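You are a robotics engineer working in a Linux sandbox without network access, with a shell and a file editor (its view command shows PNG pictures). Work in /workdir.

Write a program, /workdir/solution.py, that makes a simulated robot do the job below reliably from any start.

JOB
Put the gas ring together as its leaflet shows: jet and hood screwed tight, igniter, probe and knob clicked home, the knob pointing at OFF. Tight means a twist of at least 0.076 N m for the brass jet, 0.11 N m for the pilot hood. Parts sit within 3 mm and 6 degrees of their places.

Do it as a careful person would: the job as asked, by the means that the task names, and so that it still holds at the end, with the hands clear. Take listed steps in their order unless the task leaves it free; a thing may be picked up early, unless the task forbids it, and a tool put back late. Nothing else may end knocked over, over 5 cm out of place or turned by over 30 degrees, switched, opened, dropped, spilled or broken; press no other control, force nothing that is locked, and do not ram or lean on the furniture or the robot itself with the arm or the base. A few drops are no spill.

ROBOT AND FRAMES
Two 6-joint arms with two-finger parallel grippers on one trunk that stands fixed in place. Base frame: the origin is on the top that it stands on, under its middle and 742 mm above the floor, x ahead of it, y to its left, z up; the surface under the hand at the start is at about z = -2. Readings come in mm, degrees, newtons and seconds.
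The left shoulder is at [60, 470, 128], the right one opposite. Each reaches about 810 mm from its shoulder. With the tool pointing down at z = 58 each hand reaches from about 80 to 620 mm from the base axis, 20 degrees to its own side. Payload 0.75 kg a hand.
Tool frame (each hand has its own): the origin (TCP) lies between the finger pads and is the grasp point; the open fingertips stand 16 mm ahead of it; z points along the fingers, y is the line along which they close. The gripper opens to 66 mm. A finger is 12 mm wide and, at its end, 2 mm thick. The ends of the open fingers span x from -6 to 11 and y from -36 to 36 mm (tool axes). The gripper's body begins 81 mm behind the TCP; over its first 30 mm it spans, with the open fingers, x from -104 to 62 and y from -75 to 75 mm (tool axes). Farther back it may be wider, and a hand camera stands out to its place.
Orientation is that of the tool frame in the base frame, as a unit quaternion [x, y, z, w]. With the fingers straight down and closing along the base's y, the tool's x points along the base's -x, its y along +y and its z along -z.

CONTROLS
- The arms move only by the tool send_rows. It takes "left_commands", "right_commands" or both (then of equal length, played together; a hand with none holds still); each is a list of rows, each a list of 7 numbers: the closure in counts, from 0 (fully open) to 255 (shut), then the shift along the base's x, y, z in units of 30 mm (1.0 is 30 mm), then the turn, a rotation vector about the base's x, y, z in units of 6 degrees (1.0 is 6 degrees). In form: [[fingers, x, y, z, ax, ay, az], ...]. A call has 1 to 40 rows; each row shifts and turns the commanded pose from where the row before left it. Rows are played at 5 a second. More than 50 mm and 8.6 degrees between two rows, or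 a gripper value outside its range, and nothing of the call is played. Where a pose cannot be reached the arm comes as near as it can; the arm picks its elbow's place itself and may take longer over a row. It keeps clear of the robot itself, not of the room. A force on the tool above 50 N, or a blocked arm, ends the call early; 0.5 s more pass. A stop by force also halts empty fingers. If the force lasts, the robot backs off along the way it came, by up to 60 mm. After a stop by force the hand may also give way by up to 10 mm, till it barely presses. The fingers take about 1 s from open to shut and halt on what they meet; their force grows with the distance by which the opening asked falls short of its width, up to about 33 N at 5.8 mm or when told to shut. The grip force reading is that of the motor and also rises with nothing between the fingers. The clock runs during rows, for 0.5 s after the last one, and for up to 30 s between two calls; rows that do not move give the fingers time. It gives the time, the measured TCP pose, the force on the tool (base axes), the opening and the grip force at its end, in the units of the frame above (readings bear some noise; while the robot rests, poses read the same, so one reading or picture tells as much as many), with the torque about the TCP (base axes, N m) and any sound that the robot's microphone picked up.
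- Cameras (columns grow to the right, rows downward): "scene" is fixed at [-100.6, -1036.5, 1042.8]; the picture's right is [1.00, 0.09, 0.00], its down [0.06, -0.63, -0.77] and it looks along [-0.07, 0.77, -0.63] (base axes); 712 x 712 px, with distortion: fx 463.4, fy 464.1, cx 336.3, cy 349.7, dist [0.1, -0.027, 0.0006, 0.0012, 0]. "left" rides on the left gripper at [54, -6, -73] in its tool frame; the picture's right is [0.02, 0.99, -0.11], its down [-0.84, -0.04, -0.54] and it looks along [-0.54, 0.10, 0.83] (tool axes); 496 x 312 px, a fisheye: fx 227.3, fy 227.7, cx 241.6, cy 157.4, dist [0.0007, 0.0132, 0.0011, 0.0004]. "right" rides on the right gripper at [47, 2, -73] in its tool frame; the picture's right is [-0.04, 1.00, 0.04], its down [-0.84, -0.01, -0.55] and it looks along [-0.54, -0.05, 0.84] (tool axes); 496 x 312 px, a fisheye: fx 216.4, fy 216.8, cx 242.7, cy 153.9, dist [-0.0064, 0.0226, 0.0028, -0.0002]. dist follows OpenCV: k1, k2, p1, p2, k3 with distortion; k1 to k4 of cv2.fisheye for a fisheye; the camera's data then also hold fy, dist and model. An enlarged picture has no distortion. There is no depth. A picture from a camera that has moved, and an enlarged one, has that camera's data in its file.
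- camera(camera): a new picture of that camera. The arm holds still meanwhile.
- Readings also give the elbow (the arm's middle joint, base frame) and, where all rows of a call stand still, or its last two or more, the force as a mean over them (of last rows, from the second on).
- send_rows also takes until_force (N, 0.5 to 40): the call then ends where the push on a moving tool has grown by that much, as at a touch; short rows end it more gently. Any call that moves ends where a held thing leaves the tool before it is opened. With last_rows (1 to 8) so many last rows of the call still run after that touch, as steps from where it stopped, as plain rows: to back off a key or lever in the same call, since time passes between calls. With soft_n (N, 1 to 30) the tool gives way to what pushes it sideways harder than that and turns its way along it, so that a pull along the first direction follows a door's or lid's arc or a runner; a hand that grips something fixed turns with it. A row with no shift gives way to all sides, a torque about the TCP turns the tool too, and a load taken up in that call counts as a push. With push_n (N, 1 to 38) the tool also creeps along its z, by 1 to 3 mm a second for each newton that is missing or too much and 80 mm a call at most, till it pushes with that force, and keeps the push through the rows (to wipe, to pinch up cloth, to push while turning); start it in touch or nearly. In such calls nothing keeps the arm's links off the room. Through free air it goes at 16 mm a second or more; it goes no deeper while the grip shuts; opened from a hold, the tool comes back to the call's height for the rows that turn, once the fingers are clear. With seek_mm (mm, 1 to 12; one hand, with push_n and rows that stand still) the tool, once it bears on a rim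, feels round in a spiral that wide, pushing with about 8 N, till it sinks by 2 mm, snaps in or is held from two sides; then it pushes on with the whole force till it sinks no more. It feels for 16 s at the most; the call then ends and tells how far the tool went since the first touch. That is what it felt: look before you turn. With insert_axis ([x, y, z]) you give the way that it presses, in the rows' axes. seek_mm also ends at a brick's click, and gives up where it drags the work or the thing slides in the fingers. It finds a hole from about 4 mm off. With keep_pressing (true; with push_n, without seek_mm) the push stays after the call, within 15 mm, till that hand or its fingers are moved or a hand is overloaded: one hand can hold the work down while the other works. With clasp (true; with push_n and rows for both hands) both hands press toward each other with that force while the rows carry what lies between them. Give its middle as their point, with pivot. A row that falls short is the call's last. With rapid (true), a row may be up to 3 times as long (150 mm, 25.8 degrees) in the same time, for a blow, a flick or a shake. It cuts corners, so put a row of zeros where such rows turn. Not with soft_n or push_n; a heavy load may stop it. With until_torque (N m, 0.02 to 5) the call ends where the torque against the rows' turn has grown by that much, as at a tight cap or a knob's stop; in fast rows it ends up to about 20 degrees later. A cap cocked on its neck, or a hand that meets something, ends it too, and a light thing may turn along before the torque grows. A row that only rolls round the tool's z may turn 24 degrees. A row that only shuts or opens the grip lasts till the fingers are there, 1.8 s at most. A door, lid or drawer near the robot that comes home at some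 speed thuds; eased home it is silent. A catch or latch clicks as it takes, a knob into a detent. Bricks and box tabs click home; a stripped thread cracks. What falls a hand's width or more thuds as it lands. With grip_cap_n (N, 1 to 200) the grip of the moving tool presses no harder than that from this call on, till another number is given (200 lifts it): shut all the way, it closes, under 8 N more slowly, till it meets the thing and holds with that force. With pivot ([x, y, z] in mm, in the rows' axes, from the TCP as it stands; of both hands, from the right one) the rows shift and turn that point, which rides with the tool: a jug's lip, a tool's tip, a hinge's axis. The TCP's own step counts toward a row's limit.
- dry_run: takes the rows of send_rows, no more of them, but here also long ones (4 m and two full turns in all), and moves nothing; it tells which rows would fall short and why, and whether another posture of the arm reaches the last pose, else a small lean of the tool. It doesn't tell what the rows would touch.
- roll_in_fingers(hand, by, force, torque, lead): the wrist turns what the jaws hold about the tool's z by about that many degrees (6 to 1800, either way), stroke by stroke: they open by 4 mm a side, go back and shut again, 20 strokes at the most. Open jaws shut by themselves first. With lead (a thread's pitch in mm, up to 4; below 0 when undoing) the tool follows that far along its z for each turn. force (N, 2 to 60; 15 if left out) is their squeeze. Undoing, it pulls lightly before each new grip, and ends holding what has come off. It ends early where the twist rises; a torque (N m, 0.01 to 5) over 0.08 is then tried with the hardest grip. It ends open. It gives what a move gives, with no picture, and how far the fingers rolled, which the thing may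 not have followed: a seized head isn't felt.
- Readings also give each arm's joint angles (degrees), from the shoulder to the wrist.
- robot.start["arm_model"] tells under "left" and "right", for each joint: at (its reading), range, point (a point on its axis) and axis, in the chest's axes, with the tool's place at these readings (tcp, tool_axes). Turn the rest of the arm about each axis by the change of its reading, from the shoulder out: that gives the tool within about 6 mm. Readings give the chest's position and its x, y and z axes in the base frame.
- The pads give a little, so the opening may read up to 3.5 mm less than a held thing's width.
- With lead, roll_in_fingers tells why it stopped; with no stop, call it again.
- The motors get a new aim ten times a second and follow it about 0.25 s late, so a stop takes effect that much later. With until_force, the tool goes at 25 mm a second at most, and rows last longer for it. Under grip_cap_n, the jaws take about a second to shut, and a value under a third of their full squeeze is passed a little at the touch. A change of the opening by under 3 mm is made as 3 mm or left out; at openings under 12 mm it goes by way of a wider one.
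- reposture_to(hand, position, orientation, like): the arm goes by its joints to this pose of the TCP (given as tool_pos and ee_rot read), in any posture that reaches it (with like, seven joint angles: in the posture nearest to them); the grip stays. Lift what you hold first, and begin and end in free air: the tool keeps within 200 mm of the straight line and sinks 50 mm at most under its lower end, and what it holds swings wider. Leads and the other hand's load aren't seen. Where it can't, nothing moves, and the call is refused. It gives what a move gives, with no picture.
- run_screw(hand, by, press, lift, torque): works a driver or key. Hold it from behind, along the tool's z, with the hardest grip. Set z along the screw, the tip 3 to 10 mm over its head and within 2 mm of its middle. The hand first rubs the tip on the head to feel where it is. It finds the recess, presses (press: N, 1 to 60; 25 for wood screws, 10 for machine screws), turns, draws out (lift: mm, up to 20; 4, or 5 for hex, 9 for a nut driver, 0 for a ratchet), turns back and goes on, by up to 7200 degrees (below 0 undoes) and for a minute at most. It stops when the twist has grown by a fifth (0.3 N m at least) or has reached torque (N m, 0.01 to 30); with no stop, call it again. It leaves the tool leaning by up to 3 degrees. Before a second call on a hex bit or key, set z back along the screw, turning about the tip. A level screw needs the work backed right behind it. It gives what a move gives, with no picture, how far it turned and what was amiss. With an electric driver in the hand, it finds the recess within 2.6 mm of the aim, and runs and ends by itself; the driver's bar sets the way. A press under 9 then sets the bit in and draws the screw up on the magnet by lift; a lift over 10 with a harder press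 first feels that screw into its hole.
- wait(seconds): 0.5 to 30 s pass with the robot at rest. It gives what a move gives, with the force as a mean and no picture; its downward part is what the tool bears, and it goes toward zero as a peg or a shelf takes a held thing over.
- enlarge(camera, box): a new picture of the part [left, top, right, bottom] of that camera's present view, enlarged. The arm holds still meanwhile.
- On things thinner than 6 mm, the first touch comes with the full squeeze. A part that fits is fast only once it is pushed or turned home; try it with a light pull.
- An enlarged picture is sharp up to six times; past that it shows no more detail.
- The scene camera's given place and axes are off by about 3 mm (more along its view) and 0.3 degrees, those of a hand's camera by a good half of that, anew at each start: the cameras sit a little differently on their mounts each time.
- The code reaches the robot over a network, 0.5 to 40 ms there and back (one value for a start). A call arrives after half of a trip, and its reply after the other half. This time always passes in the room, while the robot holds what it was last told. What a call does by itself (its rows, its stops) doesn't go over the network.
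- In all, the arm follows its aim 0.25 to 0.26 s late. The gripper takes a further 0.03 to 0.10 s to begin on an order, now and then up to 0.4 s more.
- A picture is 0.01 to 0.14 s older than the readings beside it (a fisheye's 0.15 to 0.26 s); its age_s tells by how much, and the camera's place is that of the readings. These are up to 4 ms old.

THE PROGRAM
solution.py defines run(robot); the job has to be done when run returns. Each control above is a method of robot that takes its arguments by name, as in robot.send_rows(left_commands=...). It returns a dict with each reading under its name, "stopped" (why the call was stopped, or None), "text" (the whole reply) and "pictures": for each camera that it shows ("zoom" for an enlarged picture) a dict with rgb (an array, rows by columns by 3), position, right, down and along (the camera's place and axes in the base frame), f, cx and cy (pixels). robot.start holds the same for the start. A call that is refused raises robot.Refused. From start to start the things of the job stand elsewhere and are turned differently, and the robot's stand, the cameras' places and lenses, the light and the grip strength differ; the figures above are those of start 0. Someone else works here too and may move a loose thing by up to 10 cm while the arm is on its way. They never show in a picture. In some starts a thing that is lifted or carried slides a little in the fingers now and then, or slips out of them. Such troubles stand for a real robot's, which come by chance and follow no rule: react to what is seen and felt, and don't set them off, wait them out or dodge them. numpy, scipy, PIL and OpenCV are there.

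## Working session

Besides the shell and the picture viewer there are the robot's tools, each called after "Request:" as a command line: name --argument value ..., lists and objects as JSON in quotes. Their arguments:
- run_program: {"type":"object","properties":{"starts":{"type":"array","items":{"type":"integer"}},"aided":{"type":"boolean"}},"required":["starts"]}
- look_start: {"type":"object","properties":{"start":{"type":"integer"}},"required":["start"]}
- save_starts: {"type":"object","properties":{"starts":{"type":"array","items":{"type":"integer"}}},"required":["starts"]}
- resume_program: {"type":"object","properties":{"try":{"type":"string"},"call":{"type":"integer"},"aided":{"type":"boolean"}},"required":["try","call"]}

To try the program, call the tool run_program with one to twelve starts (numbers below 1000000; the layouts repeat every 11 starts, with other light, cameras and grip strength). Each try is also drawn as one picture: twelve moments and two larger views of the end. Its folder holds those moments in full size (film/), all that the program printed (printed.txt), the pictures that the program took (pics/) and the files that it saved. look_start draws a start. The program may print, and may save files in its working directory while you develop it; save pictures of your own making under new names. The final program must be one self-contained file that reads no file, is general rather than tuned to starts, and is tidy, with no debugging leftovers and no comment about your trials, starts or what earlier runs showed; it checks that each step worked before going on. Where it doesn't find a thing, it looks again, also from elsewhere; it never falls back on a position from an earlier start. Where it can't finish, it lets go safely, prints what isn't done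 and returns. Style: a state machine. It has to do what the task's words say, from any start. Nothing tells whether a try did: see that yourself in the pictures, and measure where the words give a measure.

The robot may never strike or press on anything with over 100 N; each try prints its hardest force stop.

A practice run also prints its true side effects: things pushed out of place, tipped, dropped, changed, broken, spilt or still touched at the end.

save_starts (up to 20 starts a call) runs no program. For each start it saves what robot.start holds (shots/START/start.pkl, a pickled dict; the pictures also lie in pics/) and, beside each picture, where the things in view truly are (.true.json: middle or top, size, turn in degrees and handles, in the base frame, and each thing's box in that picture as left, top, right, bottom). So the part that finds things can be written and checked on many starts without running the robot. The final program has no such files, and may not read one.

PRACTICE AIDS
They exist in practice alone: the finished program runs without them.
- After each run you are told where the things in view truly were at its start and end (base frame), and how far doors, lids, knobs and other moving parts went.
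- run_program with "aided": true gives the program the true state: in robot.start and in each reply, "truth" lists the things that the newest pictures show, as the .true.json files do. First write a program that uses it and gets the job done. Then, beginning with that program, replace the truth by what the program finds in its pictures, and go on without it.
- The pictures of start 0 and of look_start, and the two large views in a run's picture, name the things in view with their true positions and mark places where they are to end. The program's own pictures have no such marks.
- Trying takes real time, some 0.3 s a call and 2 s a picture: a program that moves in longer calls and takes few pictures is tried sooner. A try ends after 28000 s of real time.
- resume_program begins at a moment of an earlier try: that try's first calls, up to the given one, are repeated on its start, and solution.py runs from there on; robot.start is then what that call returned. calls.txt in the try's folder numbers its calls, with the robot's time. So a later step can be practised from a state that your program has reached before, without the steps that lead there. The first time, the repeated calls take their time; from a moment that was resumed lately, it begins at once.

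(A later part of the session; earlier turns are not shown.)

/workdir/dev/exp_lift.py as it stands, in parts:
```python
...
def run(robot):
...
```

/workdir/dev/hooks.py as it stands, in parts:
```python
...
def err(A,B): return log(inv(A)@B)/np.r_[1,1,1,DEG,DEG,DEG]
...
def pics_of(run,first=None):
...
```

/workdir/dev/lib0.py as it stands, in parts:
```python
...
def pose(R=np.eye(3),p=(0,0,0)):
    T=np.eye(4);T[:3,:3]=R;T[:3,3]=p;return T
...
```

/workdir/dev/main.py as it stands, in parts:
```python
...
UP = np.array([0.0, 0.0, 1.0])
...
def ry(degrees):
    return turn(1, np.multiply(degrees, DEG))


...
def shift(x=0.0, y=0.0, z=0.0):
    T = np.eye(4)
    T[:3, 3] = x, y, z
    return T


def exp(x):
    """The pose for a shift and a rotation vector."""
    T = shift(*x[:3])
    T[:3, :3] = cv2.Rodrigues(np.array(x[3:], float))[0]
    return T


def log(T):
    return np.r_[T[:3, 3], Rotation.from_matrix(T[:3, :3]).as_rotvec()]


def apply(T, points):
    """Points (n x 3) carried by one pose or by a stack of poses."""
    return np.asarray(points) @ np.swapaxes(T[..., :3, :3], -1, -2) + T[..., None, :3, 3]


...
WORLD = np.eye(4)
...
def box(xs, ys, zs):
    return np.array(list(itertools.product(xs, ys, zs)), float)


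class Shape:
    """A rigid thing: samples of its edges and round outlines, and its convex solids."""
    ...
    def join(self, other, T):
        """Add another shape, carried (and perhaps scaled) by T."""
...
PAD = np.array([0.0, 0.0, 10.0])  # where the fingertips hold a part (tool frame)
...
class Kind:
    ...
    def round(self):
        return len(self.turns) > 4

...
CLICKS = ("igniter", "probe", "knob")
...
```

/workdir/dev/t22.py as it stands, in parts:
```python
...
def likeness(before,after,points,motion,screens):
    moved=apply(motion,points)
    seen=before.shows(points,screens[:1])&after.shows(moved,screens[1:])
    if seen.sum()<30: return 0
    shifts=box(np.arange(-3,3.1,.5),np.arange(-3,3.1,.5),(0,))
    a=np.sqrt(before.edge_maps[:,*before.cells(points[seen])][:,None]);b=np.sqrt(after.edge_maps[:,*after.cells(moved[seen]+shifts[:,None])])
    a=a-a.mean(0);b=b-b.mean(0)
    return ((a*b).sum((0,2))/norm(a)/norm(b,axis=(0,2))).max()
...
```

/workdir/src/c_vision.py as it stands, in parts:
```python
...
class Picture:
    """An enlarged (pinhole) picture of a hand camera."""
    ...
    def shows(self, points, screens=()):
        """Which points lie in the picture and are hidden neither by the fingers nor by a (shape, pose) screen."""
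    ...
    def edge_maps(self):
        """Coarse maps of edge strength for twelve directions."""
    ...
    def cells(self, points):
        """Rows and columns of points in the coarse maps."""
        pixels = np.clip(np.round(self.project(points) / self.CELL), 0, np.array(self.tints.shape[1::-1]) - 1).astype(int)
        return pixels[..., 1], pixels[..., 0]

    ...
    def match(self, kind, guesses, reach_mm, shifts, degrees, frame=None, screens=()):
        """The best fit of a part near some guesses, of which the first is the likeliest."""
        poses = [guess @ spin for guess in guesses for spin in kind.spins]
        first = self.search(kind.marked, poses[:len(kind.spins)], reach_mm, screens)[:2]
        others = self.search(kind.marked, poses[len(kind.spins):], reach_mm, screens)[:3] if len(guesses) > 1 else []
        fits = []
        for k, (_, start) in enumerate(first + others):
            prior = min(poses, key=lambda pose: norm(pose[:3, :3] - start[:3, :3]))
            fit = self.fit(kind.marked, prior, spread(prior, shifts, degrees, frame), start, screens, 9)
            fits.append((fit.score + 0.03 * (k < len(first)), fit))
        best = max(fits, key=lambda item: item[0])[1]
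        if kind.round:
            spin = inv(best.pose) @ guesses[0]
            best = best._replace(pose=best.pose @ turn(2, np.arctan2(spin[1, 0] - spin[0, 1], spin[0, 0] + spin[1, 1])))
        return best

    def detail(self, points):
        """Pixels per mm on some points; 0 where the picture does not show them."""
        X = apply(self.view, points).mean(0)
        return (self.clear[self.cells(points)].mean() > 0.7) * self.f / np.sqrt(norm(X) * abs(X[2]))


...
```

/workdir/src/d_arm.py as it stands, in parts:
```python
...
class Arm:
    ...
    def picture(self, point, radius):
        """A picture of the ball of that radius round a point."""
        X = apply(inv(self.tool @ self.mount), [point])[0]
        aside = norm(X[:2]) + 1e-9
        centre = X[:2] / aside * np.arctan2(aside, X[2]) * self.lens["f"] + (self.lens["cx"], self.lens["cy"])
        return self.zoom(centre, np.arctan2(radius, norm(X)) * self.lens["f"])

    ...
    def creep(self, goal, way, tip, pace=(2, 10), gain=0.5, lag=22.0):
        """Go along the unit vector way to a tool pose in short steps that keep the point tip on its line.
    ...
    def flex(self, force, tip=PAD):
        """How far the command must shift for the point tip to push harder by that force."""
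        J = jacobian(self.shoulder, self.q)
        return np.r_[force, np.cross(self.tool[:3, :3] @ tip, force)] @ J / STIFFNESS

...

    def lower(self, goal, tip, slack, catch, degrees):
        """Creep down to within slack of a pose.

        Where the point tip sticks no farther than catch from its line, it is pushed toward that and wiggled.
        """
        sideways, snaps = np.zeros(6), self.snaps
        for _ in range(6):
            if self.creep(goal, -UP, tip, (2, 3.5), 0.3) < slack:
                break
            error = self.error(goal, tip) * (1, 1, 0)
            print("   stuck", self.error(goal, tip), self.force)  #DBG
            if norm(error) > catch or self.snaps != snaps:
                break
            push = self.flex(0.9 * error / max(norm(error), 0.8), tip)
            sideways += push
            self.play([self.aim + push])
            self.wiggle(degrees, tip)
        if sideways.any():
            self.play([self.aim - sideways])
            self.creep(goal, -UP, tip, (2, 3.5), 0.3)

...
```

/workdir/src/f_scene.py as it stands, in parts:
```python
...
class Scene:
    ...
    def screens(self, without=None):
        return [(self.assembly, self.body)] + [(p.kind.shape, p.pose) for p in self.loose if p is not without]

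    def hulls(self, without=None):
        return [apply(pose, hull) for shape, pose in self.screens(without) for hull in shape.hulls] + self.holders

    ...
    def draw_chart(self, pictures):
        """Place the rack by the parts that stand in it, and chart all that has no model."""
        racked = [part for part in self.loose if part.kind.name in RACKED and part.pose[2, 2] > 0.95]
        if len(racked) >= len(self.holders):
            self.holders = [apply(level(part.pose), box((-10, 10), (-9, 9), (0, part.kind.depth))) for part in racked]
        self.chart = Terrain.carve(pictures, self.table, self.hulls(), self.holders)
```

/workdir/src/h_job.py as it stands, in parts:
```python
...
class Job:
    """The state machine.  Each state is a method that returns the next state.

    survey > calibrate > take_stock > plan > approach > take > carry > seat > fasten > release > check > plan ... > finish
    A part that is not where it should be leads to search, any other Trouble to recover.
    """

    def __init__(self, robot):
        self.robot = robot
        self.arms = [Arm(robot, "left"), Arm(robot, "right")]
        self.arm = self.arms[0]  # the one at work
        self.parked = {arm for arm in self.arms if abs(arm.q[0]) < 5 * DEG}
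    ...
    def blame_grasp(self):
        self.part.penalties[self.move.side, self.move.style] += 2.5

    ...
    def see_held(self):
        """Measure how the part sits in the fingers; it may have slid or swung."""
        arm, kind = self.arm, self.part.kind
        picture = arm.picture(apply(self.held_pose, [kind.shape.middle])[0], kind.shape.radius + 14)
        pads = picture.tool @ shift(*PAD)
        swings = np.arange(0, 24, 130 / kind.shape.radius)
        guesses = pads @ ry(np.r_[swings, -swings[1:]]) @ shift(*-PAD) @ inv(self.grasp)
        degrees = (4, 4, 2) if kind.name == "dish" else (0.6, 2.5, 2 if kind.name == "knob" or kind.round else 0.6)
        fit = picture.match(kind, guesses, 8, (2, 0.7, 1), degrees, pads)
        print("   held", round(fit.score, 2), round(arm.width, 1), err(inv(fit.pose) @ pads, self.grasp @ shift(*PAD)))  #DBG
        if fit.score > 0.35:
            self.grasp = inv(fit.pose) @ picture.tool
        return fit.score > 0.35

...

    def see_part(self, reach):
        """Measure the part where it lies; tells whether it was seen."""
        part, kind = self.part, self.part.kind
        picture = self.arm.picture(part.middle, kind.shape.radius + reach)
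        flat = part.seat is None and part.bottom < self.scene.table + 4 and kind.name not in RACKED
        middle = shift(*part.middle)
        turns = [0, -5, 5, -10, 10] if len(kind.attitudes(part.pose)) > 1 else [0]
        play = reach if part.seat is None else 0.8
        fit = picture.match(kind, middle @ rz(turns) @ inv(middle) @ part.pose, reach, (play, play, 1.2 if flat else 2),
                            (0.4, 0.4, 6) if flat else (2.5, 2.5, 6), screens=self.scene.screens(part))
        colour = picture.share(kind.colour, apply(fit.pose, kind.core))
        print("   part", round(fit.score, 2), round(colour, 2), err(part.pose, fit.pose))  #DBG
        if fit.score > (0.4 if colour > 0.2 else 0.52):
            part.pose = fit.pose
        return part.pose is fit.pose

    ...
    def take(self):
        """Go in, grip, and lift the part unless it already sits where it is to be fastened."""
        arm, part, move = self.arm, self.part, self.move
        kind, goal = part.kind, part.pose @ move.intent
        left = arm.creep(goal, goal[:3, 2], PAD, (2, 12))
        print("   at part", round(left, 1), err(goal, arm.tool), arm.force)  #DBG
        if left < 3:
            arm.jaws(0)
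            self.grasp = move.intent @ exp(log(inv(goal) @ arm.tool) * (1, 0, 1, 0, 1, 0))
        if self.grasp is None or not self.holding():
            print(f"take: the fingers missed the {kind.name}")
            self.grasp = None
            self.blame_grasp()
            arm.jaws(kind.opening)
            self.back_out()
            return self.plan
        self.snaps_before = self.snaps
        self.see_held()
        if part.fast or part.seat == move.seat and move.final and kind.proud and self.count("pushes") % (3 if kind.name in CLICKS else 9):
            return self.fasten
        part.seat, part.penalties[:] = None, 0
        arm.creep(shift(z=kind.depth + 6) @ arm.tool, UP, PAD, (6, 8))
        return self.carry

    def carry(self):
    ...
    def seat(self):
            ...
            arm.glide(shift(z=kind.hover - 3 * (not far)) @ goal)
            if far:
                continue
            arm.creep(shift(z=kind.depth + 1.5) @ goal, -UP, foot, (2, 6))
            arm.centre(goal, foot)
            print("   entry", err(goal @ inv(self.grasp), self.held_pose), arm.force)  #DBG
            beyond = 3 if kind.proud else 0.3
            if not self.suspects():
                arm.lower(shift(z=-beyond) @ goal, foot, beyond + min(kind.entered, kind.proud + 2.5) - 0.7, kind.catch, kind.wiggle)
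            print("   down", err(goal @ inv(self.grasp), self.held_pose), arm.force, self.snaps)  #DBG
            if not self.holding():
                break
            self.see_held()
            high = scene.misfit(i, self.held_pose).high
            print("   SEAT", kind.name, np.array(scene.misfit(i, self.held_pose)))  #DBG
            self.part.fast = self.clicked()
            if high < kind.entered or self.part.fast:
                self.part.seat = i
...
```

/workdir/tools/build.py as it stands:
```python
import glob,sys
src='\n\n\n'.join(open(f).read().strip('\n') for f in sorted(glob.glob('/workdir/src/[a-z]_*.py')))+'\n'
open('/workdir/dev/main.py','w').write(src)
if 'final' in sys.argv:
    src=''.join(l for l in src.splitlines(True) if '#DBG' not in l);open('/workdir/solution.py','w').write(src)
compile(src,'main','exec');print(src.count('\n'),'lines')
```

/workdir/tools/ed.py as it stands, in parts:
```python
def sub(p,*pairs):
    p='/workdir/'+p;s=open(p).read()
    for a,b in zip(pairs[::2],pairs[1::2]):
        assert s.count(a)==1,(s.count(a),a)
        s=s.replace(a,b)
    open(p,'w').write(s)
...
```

```bash
cd /workdir && show(){ awk -v a="$2" -v b="$3" '/^> /{c=($3>=a && $3<b)} c' runs/$1/log.txt | tr -s ' ' | grep -v "^ base\|^> " | cut -c1-100; }; show 036_start39 430 600 | head -60; echo; show 036_start1015 2067 2180 | head -42
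```

```text
#24 body 0.77 [-0.21 0.35 0.01 0.01 0.01 -0.01]
#25 part 0.64 1.0 [-0.01 -0.01 1.14 0.08 -0.04 0. ]
 CHECK igniter [0.01 1.14 0.09 0. ] []
PLAN probe 2 cost 1.9 R to 2 True lean 10 [ 403.75 -254.51 6.16] [290.26 72.39 38.36]
#26 part 0.67 0.86 [ 0.79 -0.79 0.32 -0.15 0. 0. ]
#27 part 0.67 0.86 [ 0.12 0.26 0.58 -0. -0.06 0. ]
 at part -0.8 [ 0.5 -0. 0.8 0.03 0.09 -0.16] [2. 0.5 3.3]
#28 held 0.63 10.1 [0.14 0.27 0.05 0.26 0.02 0.05]
#29 held 0.67 10.1 [ 0.05 0.06 0.03 -0.19 0.12 -0.03]
#30 body 0.7 [-0.07 -0.55 0.09 0.04 -0.02 -0.01]
 entry [-0.07 0.5 6.63 0.35 0.45 -0.01] [ 4.9 14.7 5.1]
 stuck [-0.55 -0.55 -9.34] [ 4.6 10.5 10.7]
 stuck [-0.68 -0.39 -9.08] [ 3.6 10.3 13.2]
 stuck [-0.06 -0.53 -9.05] [2.7 6.9 9.8]
 stuck [-0.24 -0.51 -9.04] [ 5.2 12.3 12.7]
 stuck [-0.3 -0.31 -8.84] [ 6.1 13. 11.9]
 stuck [-0.36 -0.23 -8.75] [ 6.8 13.7 12.3]
 down [-0.31 0.63 5.87 0.44 0.33 -0.27] [ 0.2 2.6 11.2] 1
#31 held 0.65 10.1 [-0.09 -0.04 -0. -0.32 -1.07 -0.06]
 SEAT probe [0.27 5.87 0.63 0. ]
#32 held 0.65 10.1 [ 0.15 -0.03 -0.07 0.1 0.14 0.02]
#33 body 0.71 [ 0.16 0.47 -0.15 0.04 -0.03 0. ]
 entry [-0.34 0.3 8.92 -0.07 -0.11 -0.41] [ 7.7 19.7 1.3]
 stuck [-0.43 -1.44 -9.85] [ 3.8 10. 12.2]
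 stuck [-0.37 -0.71 -9.45] [ 3.8 10.5 12.8]
 stuck [-0.24 -0.46 -9.18] [ 4.4 12.6 13. ]
 stuck [-0.11 -0.58 -9.09] [ 5.1 12.2 11.8]
 stuck [-0.02 0.05 -8.92] [ 5.7 14.3 11.6]
 stuck [-0.18 -0.24 -8.87] [ 4.7 12.5 11.5]
 down [-0.25 0.22 5.8 0.89 0.28 0.15] [ 3.4 8.9 13.5] 1
#34 held 0.65 10.1 [ 1.12 0.14 -0.24 -0.26 2.04 -0.06]
 SEAT probe [2.02 6.27 2.92 0. ]
#35 held 0.64 10.1 [-0.48 -0.07 0.05 0.13 -1.35 0.03]
#36 body 0.72 [ 0.14 -0.33 0.04 0.03 -0.04 0.01]
 entry [ 0.28 0.28 8.58 0.19 -0.03 -0.13] [3.2 8.2 4.1]
 stuck [-0.82 -1.24 -9.44] [ 4.4 12.7 11.8]
 stuck [-0.36 -1.09 -9.38] [ 6.4 16.3 11.5]
 stuck [-0.49 -1.13 -9.4 ] [ 5.1 14.9 12.5]
 stuck [-0.39 -0.93 -9.49] [ 5.4 15.9 12. ]
 stuck [-0.13 -0.51 -9.68] [ 5.9 14.8 11.6]
 stuck [ 0.14 1.13 -10.92] [ 5.3 12.7 14.1]
 down [-0.56 0.39 6.31 0.41 0.36 0.08] [ 0.4 5.7 11. ] 1
#37 held 0.68 10.1 [-0.65 -0.07 -0.12 0.33 -0.11 0.06]
 SEAT probe [0.73 6.3 0.76 0. ]
#38 held 0.68 10.1 [-0.13 -0. 0.16 0.05 0.04 0.01]
#39 body 0.71 [ 0.07 0. -0.07 0.03 -0.03 0.01]
 entry [ 0.1 -0.15 7.76 0.25 -0.08 0.27] [3.3 7.5 5.2]
 stuck [ -0.72 -0.63 -10.16] [ 2.8 6.2 15.8]
 stuck [-2.56 -1.09 -8.7 ] [ 4.8 9.3 15.2]
 stuck [-3.37 -1.21 -8.02] [ 7.1 11.4 14. ]
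 down [ 0.85 3.34 4.98 0.76 0.05 -0.16] [ 3. 2.8 10.8] 1
#40 held 0.68 10.3 [ 0.14 0.04 -0.68 -0.56 -8.21 -0.12]
 SEAT probe [0.49 5.95 7.36 0. ]
#41 held 0.67 10.3 [ 0.1 0.01 -0.08 0.03 0.07 0.01]
#42 body 0.7 [-0.35 0.11 0.11 0.03 -0.02 0. ]
 entry [-0.48 -0.1 8.96 -0.14 -0.37 0.11] [ 5.5 16.7 0.3]
 stuck [ 0.01 -1.08 -10.89] [ 2.1 6.5 11.7]
 stuck [-0.32 -0.36 -9.74] [ 1.6 8. 11.1]
 stuck [-0.17 -0.37 -9.21] [ 3.2 9.2 10.6]
 stuck [-0.79 0.37 -8.98] [ 4. 11.4 10.2]

#684 held 0.6 8.8 [1.39 0.7 0.67 0.74 3.09 0.01]
#685 body 0.67 [ 1.29 0.1 -0.47 -0. 0.02 0.63]
 entry [ 1.5 -0.03 23.45 -0.16 -0.41 0.29] [ 1.9 -1.7 15.2]
 stuck [ -1.18 -0.93 -23.75] [ 1.9 -1.7 15.2]
 stuck [-1.78 -1.5 -9.9 ] [ 2.9 3.6 10.5]
 stuck [-1.76 -1.17 -9.1 ] [ 3.4 6.2 16.8]
 stuck [-1.95 -0.42 -8.63] [ 6.8 5.9 13.2]
 stuck [-1.86 -0.2 -8.5 ] [ 7.4 6.1 15.9]
 stuck [-1.53 0.11 -8.46] [10.1 3.9 15.6]
 down [ 1.03 -0.84 8.09 -0.42 -0.02 0.06] [ 0.5 2.7 15.5] 2
#686 held 0.56 8.9 [-2.39 -0.47 -2.05 0.46 1.13 0.76]
 SEAT support [ 0.47 10.23 1.17 -0.67]
#687 held 0.56 8.8 [ 1.25 0.41 1.35 -0.37 -4.87 -1.12]
#688 body 0.7 [-0.11 0.02 -0.1 -0. -0. -0. ]
 entry [ 0.13 -0.29 24.95 -0.17 -0.12 -0.6 ] [ 1.3 -1.9 13.2]
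 stuck [ -0.28 0.14 -25.25] [ 1.3 -1.9 13.2]
 stuck [ -0.49 0.76 -25.21] [ 0.6 -1.3 11.2]
 stuck [ 0.01 0.67 -25.01] [-0.4 0.7 12.1]
 stuck [ 0.1 0.46 -25.01] [-0.2 -0.8 10.9]
 stuck [ 0.01 0.56 -24.92] [-0.2 -3.1 11.7]
 stuck [ -0.02 -0.16 -24.89] [-0.2 -4.8 13.5]
 down [ 0.13 -0.03 24.49 -0.23 -0.23 -0.4 ] [-0.6 0.7 11.2] 2
#689 held 0.55 8.8 [ 0.88 0.12 -1.22 0.2 0.63 -0.8 ]
 SEAT support [ 1.39 25.83 0.85 0.43]
#690 held 0.59 8.8 [ 2.15 0.05 0.68 -0.31 2.73 0.8 ]
#691 body 0.69 [ 0.22 -0.12 -0.3 -0.01 0.02 0.01]
 entry [ 2.14 -4.1 26.88 -0.92 -0.25 0.03] [ 4.1 -3.5 14.8]
 stuck [ -4.26 1.8 -27.18] [ 4.1 -3.5 14.8]
 down [ 2.14 -4.1 26.88 -0.92 -0.25 0.03] [ 4.1 -3.5 14.8] 2
#692 held 0.6 8.8 [-0.8 -0.23 1.49 0.05 0.55 0.1 ]
 SEAT support [ 5.03 25.45 1.18 -0.06]
#693 held 0.58 8.8 [-0.32 0.07 0.7 -0.2 0.15 0.04]
#694 body 0.68 [ 0.02 0.26 -0.08 -0.01 -0. -0.01]
 entry [-0.67 -0.68 24.6 -0.2 0.06 0.03] [ 2.2 -0.7 15.7]
 stuck [ 0.09 0.95 -24.9 ] [ 2.2 -0.7 15.7]
 stuck [ -0.05 1.15 -24.84] [-3.1 2.3 12.1]
 stuck [ -0.14 1.05 -24.84] [-0.9 -1.1 11.9]
 stuck [ -0.28 1.04 -24.88] [-0.1 -3.2 13.1]
 stuck [ -0.52 0.73 -24.82] [-0.3 -4.5 12.9]
 stuck [ -0.61 0.62 -24.82] [ 0.3 -4.9 16.7]
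 down [ 0.31 -0.26 24.63 -0.33 -0.26 -0.08] [-2.3 4.7 9.9] 2
#695 held 0.6 8.8 [-1.03 -0.06 1.47 -0.41 0.25 0.23]
```

```bash
cd /workdir && python3 - <<'E'
import cv2,numpy as np
L=[('036_start39',n) for n in (30,31,37)]+[('036_start1015',n) for n in (688,689,686)]
ims=[cv2.resize(cv2.imread(f'runs/{r}/fit{n:03d}.jpg'),(500,500),interpolation=cv2.INTER_AREA) for r,n in L]
cv2.imwrite('pics/m.png',np.vstack([np.hstack(ims[:3]),np.hstack(ims[3:])]))
E
awk '/^> /{c=($3>=464 && $3<700)} c' runs/036_start39/log.txt | tr -s ' ' | grep "SEAT\|entry\|down\|press\|^> \|CHECK" | tail -n +14 | head -30 | cut -c1-90;  awk '/^> /{c=($3>=2067 && $3<2240)} c' runs/036_start1015/log.txt | tr -s ' ' | tail -n +48 | head -24| cut -c1-110
```

```text
 entry [-0.48 -0.1 8.96 -0.14 -0.37 0.11] [ 5.5 16.7 0.3]
 down [-0.15 0.34 6. 0.82 -0.01 0.07] [ 1.6 6.9 11.8] 1
 SEAT probe [0.46 6.17 4.34 0. ]
 entry [ 0.33 -0.32 11.05 0.22 0.4 0.14] [0.8 5.1 2.7]
 down [-0.04 2.52 3.64 0.96 -0.03 0.12] [-1.5 -3. 10.6] 1
 SEAT probe [0.06 3.85 1.83 0. ]
> release 647 663.7 1654
> plan 653 668.3 1657
> approach 653 668.3 1657
> take 661 685.8 1671
> fasten 671 692.9 1678
 press [0.56 4.42 1.75 0. ] [-0.2 1. 7. ] 1
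 press [0.46 4.12 1.74 0. ] [-0.1 1.5 10.6] 1
 press [0.51 2.53 1.74 0. ] [ 1.2 -0.7 11.5] 1
 press [0.56 0.44 1.84 0. ] [ 1.9 -2. 12.2] 2
> release 679 704.4 1692
> check 687 710.4 1697
 CHECK probe [0.04 1.31 0.52 0. ] []
> plan 690 711.4 1699
> approach 690 711.4 1699
> take 697 719.3 1705
 SEAT support [ 2.01 23.19 0.9 -0.31]
#696 held 0.66 8.8 [-1.06 -0.18 1.62 -0.14 0.64 -0.24]
#697 body 0.7 [ 0.06 0.74 -0.26 0.05 -0.01 -0.2 ]
 base 0.71 [ 0.01 0.04 -0.02 0.05 -0.01 -0.01]
 entry [ 0.74 -0.59 16.74 -0.34 -0.26 0.18] [ 8.5 -4.9 5.3]
 stuck [-1.28 -0. -4.98] [ 4.6 0.6 13.5]
 stuck [-1.18 0.35 -4.98] [ 5.3 1.3 13.3]
 stuck [-0.98 0.46 -4.88] [ 8.2 0.2 17.8]
 stuck [-0.8 0.55 -4.88] [ 7.4 0.3 13.5]
 stuck [-0.45 0.57 -4.84] [ 9.6 -1.3 16.9]
 stuck [ 0.13 0.57 -4.54] [11.9 -2.9 16.5]
 down [-0.56 -0.16 4.24 -0.66 -0.01 -0.01] [ 3.9 0.6 14.6] 2
#698 held 0.63 8.9 [-0.33 -0.07 -0. -1.86 8.82 -0.3 ]
 SEAT support [6.55 5.51 9.17 0.44]
> fasten 2210 2373.3 3686
> release 2210 2373.3 3686
> check 2216 2378.1 3692
#699 body 0.61 [-0.17 -1.11 1.49 -0.03 0.03 0.22]
 base 0.7 [-0.01 -0.01 -0.12 -0. 0.07 0.03]
#700 part 0.62 1.0 [-1.23 0.15 0.67 0.09 1.5 -0.2 ]
 CHECK support [ 1.24 0.67 1.51 -0.2 ] [-0.51 0.05]
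> plan 2219 2379.1 3694
PLAN support 13 cost 21.2 R to 12 False lean 2 [ 309.12 -103.82 2.07] [138.86 81.3 28.92]
> approach 2219 2379.1 3695
```

View /workdir/pics/m.png

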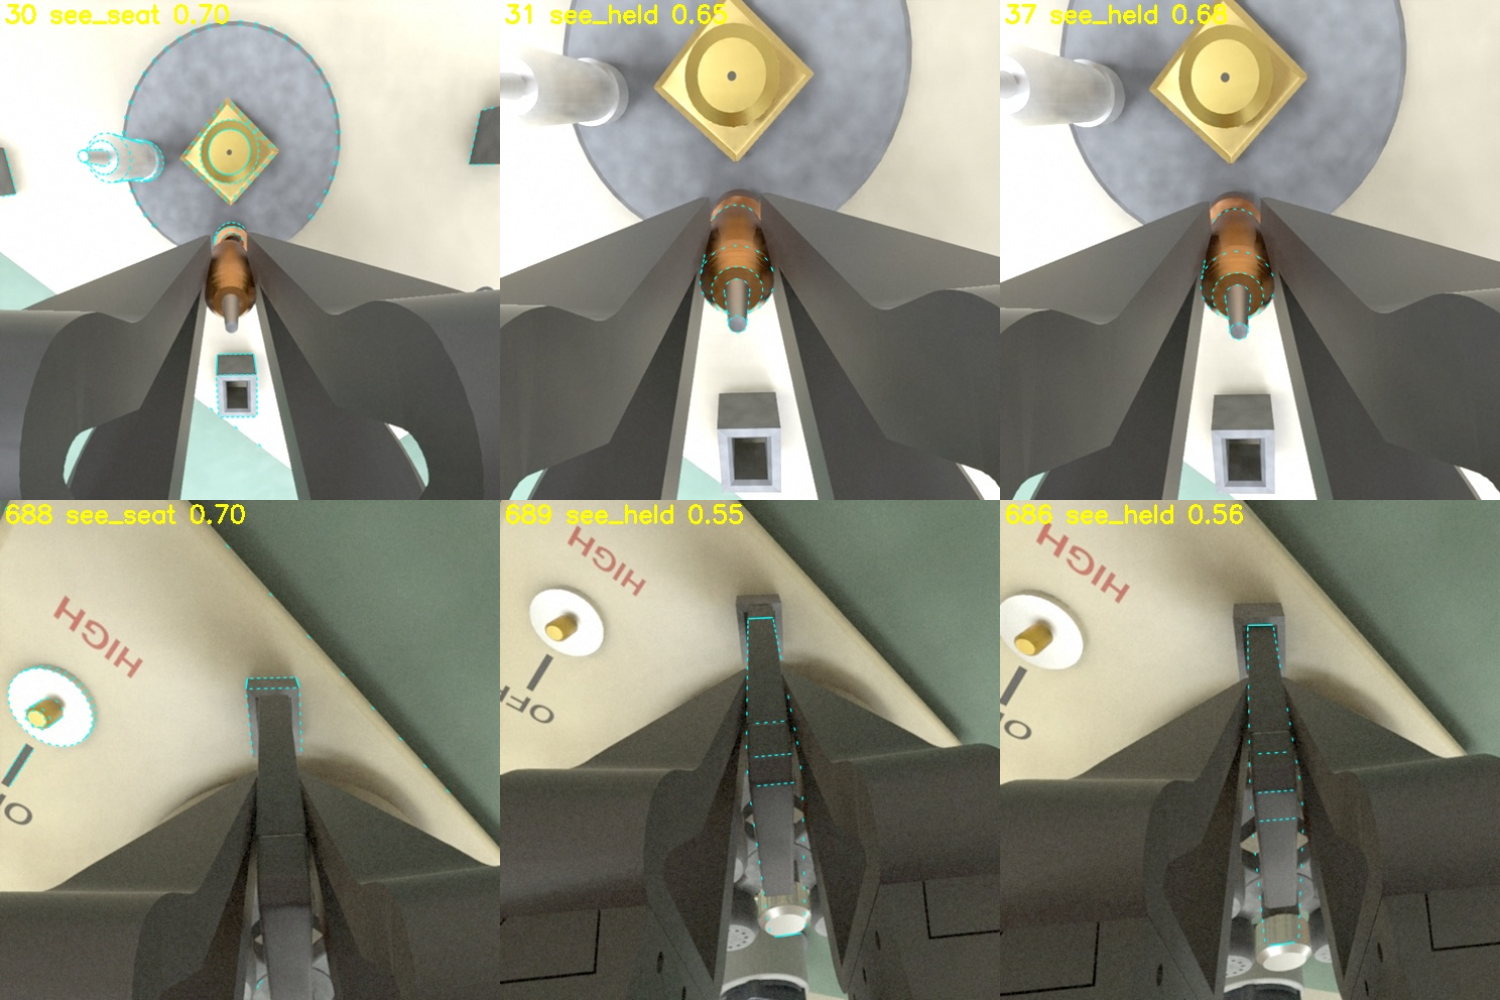

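```bash
cd /workdir && cat > dev/t23.py <<'E'
import glob,re,sys
import numpy as np
for f in sorted(glob.glob('/workdir/runs/%s_start*/log.txt'%sys.argv[1])):
    name='';out='';run=f.split('/')[3]
    for l in open(f):
        v=[np.array(x.split(),float) for x in re.findall(r'\[([-\d .e+]*)\]',l)]
        if l.startswith('PLAN'):
            name=l.split()[1]
            if name in sys.argv[2:] and l.split()[7]!='None': out+=' | '+name[0]+''.join(l.split()[5:11:5])+' '
        elif name in sys.argv[2:]:
            if ' stuck' in l: out+='.'
            if ' SEAT' in l: out+='S%.1f '%v[0][1]
            if ' press' in l: out+='%.1f/%.0f '%(v[0][1],v[1][2])
    print(run[4:].replace('start',''),out[:260])
E
python3 dev/t23.py 03[36] igniter probe
```

```text
1001  | iL0 S1.3 0.5/11  | pL0 ....S2.9 1.2/8 
1002 
1005 
1007  | iR20 S1.9 2.0/0 1.7/5 0.5/8  | pR10 
1010  | iL0 S1.6 0.3/15  | pL1 S0.3 
1011 
22  | iL1 S1.7 0.7/18  | pL1 .S3.2 1.2/6 
24  | iR0 S1.7 1.7/10 1.6/14 0.8/17  | pR20 S0.8 
25  | iR20 .S1.3 0.1/3  | pL1 ..S0.8 
27  | iL1 S1.8 0.8/13  | pR20 ..S5.0  | pL0  | pL0 ......S4.6 ....S3.3 0.6/12 
29  | iL0 S1.4 0.7/17  | pR20 ....S4.0 0.4/13 
30 
1013  | iL20  | iL40 S1.7  | iL1 2.1/9 0.7/6  | pR40 ..S4.4  | pL3 4.6/10 4.5/11 4.1/12 3.5/14 3.3/16 0.2/18 
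1015  | iR20 S1.5 0.4/-0  | pL0 ...S4.0 1.1/10 
1019  | iL0 S0.8 -0.3/20  | pR20 ......S4.7 ......S4.0  | pL2 3.9/9 3.5/11 1.8/10 0.1/12 
31  | iL0 S0.8  | pL1 ...S2.9 0.6/10 
32  | iL1 S0.7  | pR20 .S1.1 
33  | iL1 S1.7 0.7/11  | pL0 ......S3.7 1.9/11 
34  | iL20 S1.8  | pL0 .S2.2 0.7/5 
35  | iR0 S1.9 0.6/16  | pR10 S1.1 
36  | iR20 S1.6 1.6/2 0.0/4  | pL0 ....S3.9 2.2/16 0.3/13 
37  | iL1 S1.5 0.7/15  | pL0 .....S3.5 1.1/11 
38  | iL0 .S0.6  | pR20 ..S2.9  | pL2 1.5/6 
39  | iR20 .S0.8  | pR10 ......S5.9 ......S6.3 ......S6.3 ...S6.0 ......S6.2 ..S3.9  | pL2 4.4/7 4.1/11 2.5/12 0.4/12 
```

```bash
cd /workdir && cp -r src /tmp/src_ctx8_start && cat > /tmp/e1.py <<'E'
import sys;sys.path.insert(0,'/workdir/tools')
from ed import *
sub('src/c_vision.py',
'prior = min(poses, key=lambda pose: norm(pose[:3, :3] - start[:3, :3]))',
'prior = min(poses, key=lambda pose: norm((pose - start)[:, :3]) + abs((self.view @ (pose - start))[2, 3]))',
'''    def detail(self, points):''',
'''    def likeness(self, points, other, moved, play):
        """How well the edges at some points agree with those that another picture has within play of the moved points."""
        steps = np.arange(-play, play + 0.1, 0.5)
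        a = np.sqrt(self.edge_maps[:, *self.cells(points[None])])
        b = np.sqrt(other.edge_maps[:, *other.cells(moved + box(steps, steps, (0,))[:, None])])
        a, b = a - a.mean(0), b - b.mean(0)
        return ((a * b).sum((0, 2)) / (norm(a) * norm(b, axis=(0, 2)) + 1e-9)).max()

    def detail(self, points):''')
sub('src/d_arm.py',
'''    def lower(self, goal, tip, slack, catch, degrees):
        """Creep down to within slack of a pose.

        Where the point tip sticks no farther than catch from its line, it is pushed toward that and wiggled.
''','''    def lower(self, goal, tip, slack, catch, degrees, firmer):
        """Creep down to within slack of a pose.

        Where the point tip sticks no farther than catch from its line, it is pushed
        toward that and wiggled, and each time pressed down by firmer newtons more.
''',
'''            self.play([self.aim + push])
''','''            self.play([self.aim + push + self.flex(-firmer * UP) * (self.force[2] < 17)])
''')
sub('src/h_job.py',
'approach > take > carry >','approach > take > lift > carry >',
'''        guesses = pads @ ry(np.r_[swings, -swings[1:]]) @ shift(*-PAD) @ inv(self.grasp)
''','''        guesses = [*(pads @ ry(np.r_[swings, -swings[1:]]) @ shift(*-PAD) @ inv(self.grasp))]
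        guesses += [shift(z=-slide) @ guesses[0] for slide in (4, 8, 12)]
''',
'''    def see_part(self, reach):''',
'''    def socket_follows(self, before, after):
        """Whether two pictures show that what is round the held part's foot has gone along with the hand."""
        kind = self.part.kind
        stout = Shape(*[(hull[:, None] + box(*[(-2, 2)] * 3)).reshape(-1, 3) for hull in kind.shape.hulls])
        first, last = (picture.tool @ inv(self.grasp) for picture in (before, after))
        rim = apply(first, box(np.arange(-20, 20, 0.7), np.arange(-16, 16, 0.7), (kind.depth,)))
        scores = []
        for moved, play in ((rim, 3), (apply(last @ inv(first), rim), 2)):
            seen = before.shows(rim, [(stout, first)]) & after.shows(moved, [(stout, last)])
            scores.append(before.likeness(rim[seen], after, moved[seen], play))
        print("   socket", np.array(scores), self.arm.force)  #DBG
        return scores[1] > scores[0] + 0.08

    def see_part(self, reach):''',
'''"""Go in, grip, and lift the part unless it already sits where it is to be fastened."""''',
'''"""Go in and grip the part, which may already sit where it is to be fastened."""''',
'''        part.seat, part.penalties[:] = None, 0
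        arm.creep(shift(z=kind.depth + 6) @ arm.tool, UP, PAD, (6, 8))
        return self.carry
''','''        return self.lift

    def lift(self):
        """Draw the part up.  A standing support goes slowly, as it may jam in its socket and bring the rack along."""
        arm, part, start = self.arm, self.part, self.arm.tool
        depth, foot = part.kind.depth, inv(self.grasp)[:3, 3]
        if part.kind.name == "support" and part.pose[2, 2] > 0.95:
            before = arm.picture(apply(self.held_pose, [depth * UP])[0], 35)
            arm.creep(shift(z=depth + 10) @ start, UP, foot, (2, 2.5))
            if self.socket_follows(before, arm.picture(apply(self.held_pose, [depth * UP])[0], 35)):
                print("lift: the support has jammed in its socket")
                arm.creep(start, -UP, foot, (2, 3.5), 0.3)
                self.blame_grasp()
                return self.release
        else:
            arm.creep(shift(z=depth + 6) @ start, UP, PAD, (5, 8))
        part.seat, part.penalties[:] = None, 0
        return self.carry
''',
'''                arm.lower(shift(z=-beyond) @ goal, foot, beyond + min(kind.entered, kind.proud + 2.5) - 0.7, kind.catch, kind.wiggle)
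''','''                slack = beyond + min(kind.entered, kind.proud + 2.5) - 0.7
                arm.lower(shift(z=-beyond) @ goal, foot, slack, kind.catch, kind.wiggle, 1.5 * (kind.name in CLICKS))
''')
E
python3 /tmp/e1.py && python3 tools/build.py && cat > dev/t24.py <<'E'
from hooks import *
import io,contextlib
for run in sys.argv[1:]:
    last=None
    for n,state,job,p in pics_of(run):
        if state not in('seat','set_down') or job is last: continue
        last=job;g=job.grasp;job.arm.picture=lambda *a:p;res=[]
        for old in(1,0):
            job.grasp=g;m=Picture.match;sc=[]
            def match(s,kind,guesses,*a,**k):
                r=m(s,kind,guesses[:-3] if old else guesses,*a,**k);sc.append(r.score);return r
            Picture.match=match
            with contextlib.redirect_stdout(io.StringIO()): job.see_held()
            Picture.match=m;res.append((sc[0],err(job.grasp@shift(*PAD),g@shift(*PAD))))
        if norm(res[0][1]-res[1][1])>1: print(run[9:],n,job.part.kind.name,'%.2f %.2f'%(res[0][0],res[1][0]),res[0][1].round(1),res[1][1].round(1))
E
cd dev && (python3 t24.py 036_start1015 036_start31 036_start32 036_start33 036_start34 > /tmp/a.txt & python3 t24.py 036_start1019 036_start35 036_start36 036_start37 036_start39 > /tmp/b.txt; wait; cat /tmp/a.txt /tmp/b.txt | tr -s ' ')
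```

```text
2175 lines
1015 2070 support 0.60 0.67 [1.4 0.7 0.7 0.7 3.1 0. ] [0.1 0.3 9.7 0.4 1. 0.4]
32 1311 support 0.63 0.74 [-3.5 -0.5 2.3 0.5 -1.4 -0.3] [-4.3 -0.5 2.8 0.5 -1.8 -0.2]
1019 1474 head 0.46 0.74 [ 2.5 -0.2 5.3 -0.1 8.7 -0. ] [-1.6 -0. 10.1 0.5 0.4 0.1]
1019 2045 support 0.71 0.75 [-1.6 -0.5 2.2 1.3 1.1 0.5] [-2.5 -0.6 3.8 1.3 1.7 0.8]
1019 2169 support 0.65 0.73 [-1.9 -0.3 -0.7 0. -3. 0.2] [-3.9 -0.3 2.7 -0. -1.5 -0.3]
35 1121 support 0.77 0.77 [-3.7 0.7 1.8 -0.4 -1.8 -0.1] [-4.2 0.7 2.7 -0.4 -1.4 -0.1]
36 1379 support 0.68 0.73 [ 0.4 0.1 -1.3 -0. -1.4 -0.1] [-0.9 0.1 0.8 -0.1 -0.4 -0. ]
39 1388 support 0.65 0.75 [-2.5 -0.3 1.9 -0.4 -1.1 -0.6] [-4. -0.3 2.9 -0.3 -1.8 -0.6]
```

```bash
cd /workdir && cat > /tmp/e2.py <<'E'
import sys;sys.path.insert(0,'/workdir/tools')
from ed import *
sub('src/f_scene.py',
'''        return [(self.assembly, self.body)] + [(p.kind.shape, p.pose) for p in self.loose if p is not without]
''','''        parts = [(part.kind.shape, part.pose) for part in self.loose if part is not without]
        return [(self.assembly, self.body), (Shape(*self.holders), WORLD), *parts]
''',
' for hull in shape.hulls] + self.holders',' for hull in shape.hulls]',
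'box((-10, 10), (-9, 9), (0, part.kind.depth))','box((-11, 11), (-9, 9), (0, part.kind.depth))')
sub('src/h_job.py','in (4, 8, 12)]','in (4, 8, 12, 16)]',
'''        fit = picture.match(kind, guesses, 8, (2, 0.7, 1), degrees, pads)
''','''        sockets = self.scene.screens(self.part) if kind.name == "support" else ()
        fit = picture.match(kind, guesses, 8, (2, 0.7, 1), degrees, pads, sockets)
''')
E
python3 /tmp/e2.py && python3 tools/build.py && cat > dev/t24.py <<'E'
from hooks import *
import io,contextlib
def held(job,p,g,screens):
    job.arm.picture=lambda *a:p;job.grasp=g;m=Picture.match;sc=[]
    def match(s,*a):
        r=m(s,*(a if screens else a[:-1]));sc.append(r.score);return r
    Picture.match=match
    with contextlib.redirect_stdout(io.StringIO()): job.see_held()
    Picture.match=m;return sc[0],job.grasp
for run in sys.argv[1:]:
    last=None
    for n,state,job,p in pics_of(run):
        if state not in('seat','take') or job is last or job.part.kind.name!='support': continue
        last=job
        if state=='take':
            g0=job.move.intent@exp(log(inv(job.part.pose@job.move.intent)@job.arm.tool)*(1,0,1,0,1,0));r=[(0,g0)]+[held(job,p,g0,s) for s in(0,1)];where=job.part.seat
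        else:
            e=[held(job,p,g,1) for _,g in r];s,g=max(e,key=lambda x:x[0])
            print(run[9:],where,*['%.2f %s %.2f'%(a[0],err(g@shift(*PAD),a[1]@shift(*PAD))[[0,2,4]].round(1),b[0]) for a,b in zip(r,e)],sep=' | ')
E
cd dev && (python3 t24.py 036_start31 036_start32  > /tmp/a.txt & python3 t24.py  036_start36  036_start39 > /tmp/b.txt; wait; cat /tmp/a.txt /tmp/b.txt | tr -s ' ')
```

```text
2177 lines
31 | None | 0.00 [ 3.4 -3.9 1.1] 0.64 | 0.55 [ 4.3 -3.3 1.5] 0.73 | 0.73 [ 0.3 -0.2 0. ] 0.74
31 | 11 | 0.00 [-3.1 0.9 4.5] 0.75 | 0.65 [-4. 2.3 -1.1] 0.63 | 0.75 [-2.1 1.1 -0.2] 0.75
31 | None | 0.00 [ 2.2 -3.5 2. ] 0.63 | 0.56 [ 3.9 -3.8 2.2] 0.73 | 0.76 [-0.3 -0.3 0.6] 0.73
31 | 11 | 0.00 [-2. -0.3 4.6] 0.71 | 0.61 [1. 2.8 5.7] 0.63 | 0.77 [-1.6 0.6 -0.2] 0.72
31 | None | 0.00 [ 0. -0. -0.] 0.74 | 0.76 [-0.1 -0.2 -0.3] 0.74 | 0.77 [1. 0.5 1.9] 0.74
31 | None | 0.00 [ 2.2 -0.6 3.2] 0.64 | 0.60 [-0.3 -0.9 -0.5] 0.64 | 0.59 [ 1.8 -0.4 3.7] 0.64
32 | None | 0.00 [ 2. -2.3 0.7] 0.77 | 0.54 [ 6.9 -3.5 1.9] 0.77 | 0.67 [ 0.2 -0.1 -0.1] 0.76
32 | 14 | 0.00 [-1.3 0.6 -0. ] 0.75 | 0.66 [ 0.1 -0.4 0.7] 0.74 | 0.73 [-2.4 1.2 -0.3] 0.75
32 | None | 0.00 [ 2.7 -2.9 0.8] 0.77 | 0.58 [ 4. -2.7 1.2] 0.77 | 0.72 [ 0.2 -0.1 -0.1] 0.76
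32 | 14 | 0.00 [-0.6 0.9 -0.7] 0.75 | 0.64 [-4.3 2.8 -1.8] 0.74 | 0.73 [-1.9 1.3 -0.7] 0.75
32 | None | 0.00 [-0. -0.3 -0.3] 0.78 | 0.76 [-0.3 -0.7 -0.8] 0.78 | 0.76 [0.3 0.1 0.7] 0.78
32 | None | 0.00 [ 2.5 -2.2 0.8] 0.75 | 0.57 [ 3.9 -2.8 1.1] 0.75 | 0.63 [-0.8 0.5 -0.4] 0.74
36 | None | 0.00 [ 3. -2.9 1.5] 0.76 | 0.56 [ 4.4 -3. 1.9] 0.76 | 0.61 [ 0.2 -0.1 -0. ] 0.76
36 | 12 | 0.00 [-3.1 0.1 5.7] 0.71 | 0.59 [-2.5 0.4 -3. ] 0.70 | 0.65 [-1.9 1.2 -0.6] 0.71
36 | None | 0.00 [-0.4 -0.5 -0.4] 0.74 | 0.72 [ 1. -0.7 0.5] 0.74 | 0.77 [ 0. -0. -0.] 0.74
36 | 12 | 0.00 [-0.2 0.9 -0.9] 0.73 | 0.64 [ 0.4 0.1 -0.1] 0.73 | 0.67 [ 0.1 0.3 -0.2] 0.73
36 | None | 0.00 [-1. 1.4 -1. ] 0.73 | 0.59 [ 1.9 -1.7 0.9] 0.72 | 0.78 [-0.8 0.8 -0.3] 0.73
36 | None | 0.00 [ 3.2 -2.8 1.3] 0.65 | 0.59 [ 4.1 -2.6 1.8] 0.75 | 0.73 [ 0.2 -0.1 0.1] 0.74
39 | None | 0.00 [ 1.9 -2.1 0.6] 0.75 | 0.59 [ 2.7 -1.9 1. ] 0.76 | 0.70 [ 0.3 -0.1 0. ] 0.75
39 | 14 | 0.00 [-1.2 3. 0.1] 0.75 | 0.66 [-4. 2.9 -1.8] 0.75 | 0.71 [-1.3 1. -0.4] 0.75
39 | None | 0.00 [ 1.3 -2. 1.7] 0.78 | 0.62 [ 1.9 -1.4 1.7] 0.78 | 0.66 [-0.2 0.4 0.1] 0.78
39 | 14 | 0.00 [-1.6 -0. 4.4] 0.67 | 0.58 [1. 1.5 3.4] 0.66 | 0.68 [-0.2 0.2 -0.2] 0.65
39 | None | 0.00 [ 1.9 -2.4 0.4] 0.76 | 0.60 [ 2.8 -1.9 0.9] 0.76 | 0.73 [ 0.1 0. -0.1] 0.76
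39 | None | 0.00 [ 1.9 -1.7 1.1] 0.77 | 0.65 [ 2.8 -2. 1.5] 0.77 | 0.67 [ 0.2 -0.2 0.3] 0.77
```

```bash
cd /workdir && sed -n '/^def apply/,/^def /p;/^def exp/,/^def /p;/^def shift/,/^def /p' src/a_geom.py | grep -v '^$'; sed -n '1,66p' src/e_plan.py; ls runs/036_start101[59]/stock*.pkl | sed 's/.*start//' | tr '\n' ' '
```

```text
def shift(x=0.0, y=0.0, z=0.0):
    T = np.eye(4)
    T[:3, 3] = x, y, z
    return T
def exp(x):
def exp(x):
    """The pose for a shift and a rotation vector."""
    T = shift(*x[:3])
    T[:3, :3] = cv2.Rodrigues(np.array(x[3:], float))[0]
    return T
def log(T):
def apply(T, points):
    """Points (n x 3) carried by one pose or by a stack of poses."""
    return np.asarray(points) @ np.swapaxes(T[..., :3, :3], -1, -2) + T[..., None, :3, 3]
def angle_deg(a, b):
# ---------------------------------------------------------------- planning

STAND_OFF = 42.0  # of the hand before it goes in for a grasp
REACH = 590.0  # from the shoulder to the wrist, while travelling
BOARD = 7.3  # the height of the rack's board
LEAFLET_SLOPE = 1.75  # it leans back on a stand at the table's far side


def disc(radius):
    return cv2.getStructuringElement(cv2.MORPH_ELLIPSE, (2 * radius + 1,) * 2)


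class Terrain:
    """A height map of the table, with copies that are grown sideways by rising margins."""

    CELL, CORNER, SIZE = 2.0, np.array([-200, -1200]), np.array([520, 1200])

    def __init__(self, chart, hulls, ground=-np.inf):
        heights = np.maximum(chart, self.paint(hulls), dtype=np.float32)
        heights[abs(heights - ground) < 3] = ground  # the surface that a part lies on is as high as the part says
        self.maps = np.array([cv2.dilate(heights, disc(radius)).ravel() for radius in (0, 1, 2, 4, 8)])

    @classmethod
    def cells(cls, points):
        return np.clip(np.round((points[..., :2] - cls.CORNER) / cls.CELL), 0, cls.SIZE - 1).astype(np.int32)

    @classmethod
    def places(cls):
        return np.dstack([*(np.indices(cls.SIZE) * cls.CELL + cls.CORNER[:, None, None]), np.zeros(cls.SIZE)])

    @classmethod
    def paint(cls, hulls):
        heights = np.full(cls.SIZE, -99, np.float32)
        for hull in sorted(hulls, key=lambda corners: corners[:, 2].max()):
            cv2.fillConvexPoly(heights, cv2.convexHull(cls.cells(hull)[:, ::-1].copy()), hull[:, 2].max())
        return heights

    @classmethod
    def uncharted(cls):
        """What is allowed for before the table has been looked at."""
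        return np.clip(LEAFLET_SLOPE * (cls.places()[..., 0] - 490), 100, 260).astype(np.float32)

    @classmethod
    def carve(cls, pictures, table, known, holders):
        """Chart the things that have no model: wherever a picture shows bare table, the line of sight is free."""
        places = cls.places()
        heights = np.full(cls.SIZE, 110, np.float32)
        for z in (0, 12, 25, 40, 60, 85):
            unsure = heights > z
            free = sum(p.share(TABLE, places[unsure, None] + (table + z) * UP) for p in pictures)
            heights[unsure] = np.where(free > (z > 0), z, heights[unsure])
        heights = cv2.medianBlur(heights, 5)
        x, bare = places[..., 0], heights == 0
        near, far = np.where(bare, x, 999).min(0), np.where(bare, x, 0).max(0)
        wall = np.percentile(far[bare.any(0)], 85)
        far = ndimage.minimum_filter1d(ndimage.median_filter(np.where(far > 440, far, wall), 61), 25)
        heights[(x < near) | (cv2.dilate(cls.paint(known), disc(5)) > table)] = 0
        heights = np.minimum(heights, 4 * cls.CELL * cv2.distanceTransform((heights > 0).astype(np.uint8), cv2.DIST_L2, 5))
        heights = cv2.morphologyEx(heights, cv2.MORPH_OPEN, disc(5))
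        if holders:
            heights[(cv2.dilate(cls.paint([np.vstack(holders)]), disc(20)) > table) & ~bare] = BOARD
        beyond = np.where(far < wall - 90, np.minimum(LEAFLET_SLOPE * (x - far), 260), 900)
        return np.where(x > wall + 30, 900, np.where(x > far, beyond, heights)).astype(np.float32)

    def crowding(self, points):
        """A cost for each cloud of points: 0 with ample room, infinite in collision."""
1015/stock105.pkl 1015/stock1106.pkl 1015/stock1227.pkl 1015/stock1347.pkl 1015/stock1414.pkl 1015/stock165.pkl 1015/stock2386.pkl 1015/stock239.pkl 1015/stock2412.pkl 1015/stock2435.pkl 1015/stock2460.pkl 1015/stock2483.pkl 1015/stock2507.pkl 1015/stock2612.pkl 1015/stock2636.pkl 1015/stock2658.pkl 1015/stock2684.pkl 1015/stock2706.pkl 1015/stock2728.pkl 1015/stock2826.pkl 1015/stock2851.pkl 1015/stock2873.pkl 1015/stock2896.pkl 1015/stock2918.pkl 1015/stock2941.pkl 1015/stock3050.pkl 1015/stock3074.pkl 1015/stock3098.pkl 1015/stock3122.pkl 1015/stock3148.pkl 1015/stock3170.pkl 1015/stock621.pkl 1015/stock840.pkl 1019/stock1128.pkl 1019/stock1150.pkl 1019/stock1247.pkl 1019/stock1377.pkl 1019/stock154.pkl 1019/stock1657.pkl 1019/stock1819.pkl 1019/stock1843.pkl 1019/stock1867.pkl 1019/stock1937.pkl 1019/stock202.pkl 1019/stock2259.pkl 1019/stock2284.pkl 1019/stock2309.pkl 1019/stock2335.pkl 1019/stock2357.pkl 1019/stock2381.pkl 1019/stock2479.pkl 1019/stock2504.pkl 1019/stock2528.pkl 1019/stock2553.pkl 1019/stock2576.pkl 1019/stock2667.pkl 1019/stock2691.pkl 1019/stock2715.pkl 1019/stock2737.pkl 1019/stock2759.pkl 1019/stock2783.pkl 1019/stock2934.pkl 1019/stock2957.pkl 1019/stock2982.pkl 1019/stock3005.pkl 1019/stock3027.pkl 1019/stock3051.pkl 1019/stock3142.pkl 1019/stock3166.pkl 1019/stock3216.pkl 1019/stock3239.pkl 1019/stock3263.pkl 1019/stock3287.pkl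 1019/stock3385.pkl 1019/stock3409.pkl 1019/stock3432.pkl 1019/stock3457.pkl 1019/stock3482.pkl 1019/stock3505.pkl 1019/stock362.pkl 1019/stock688.pkl 1019/stock97.pkl 1019/stock988.pkl 
```

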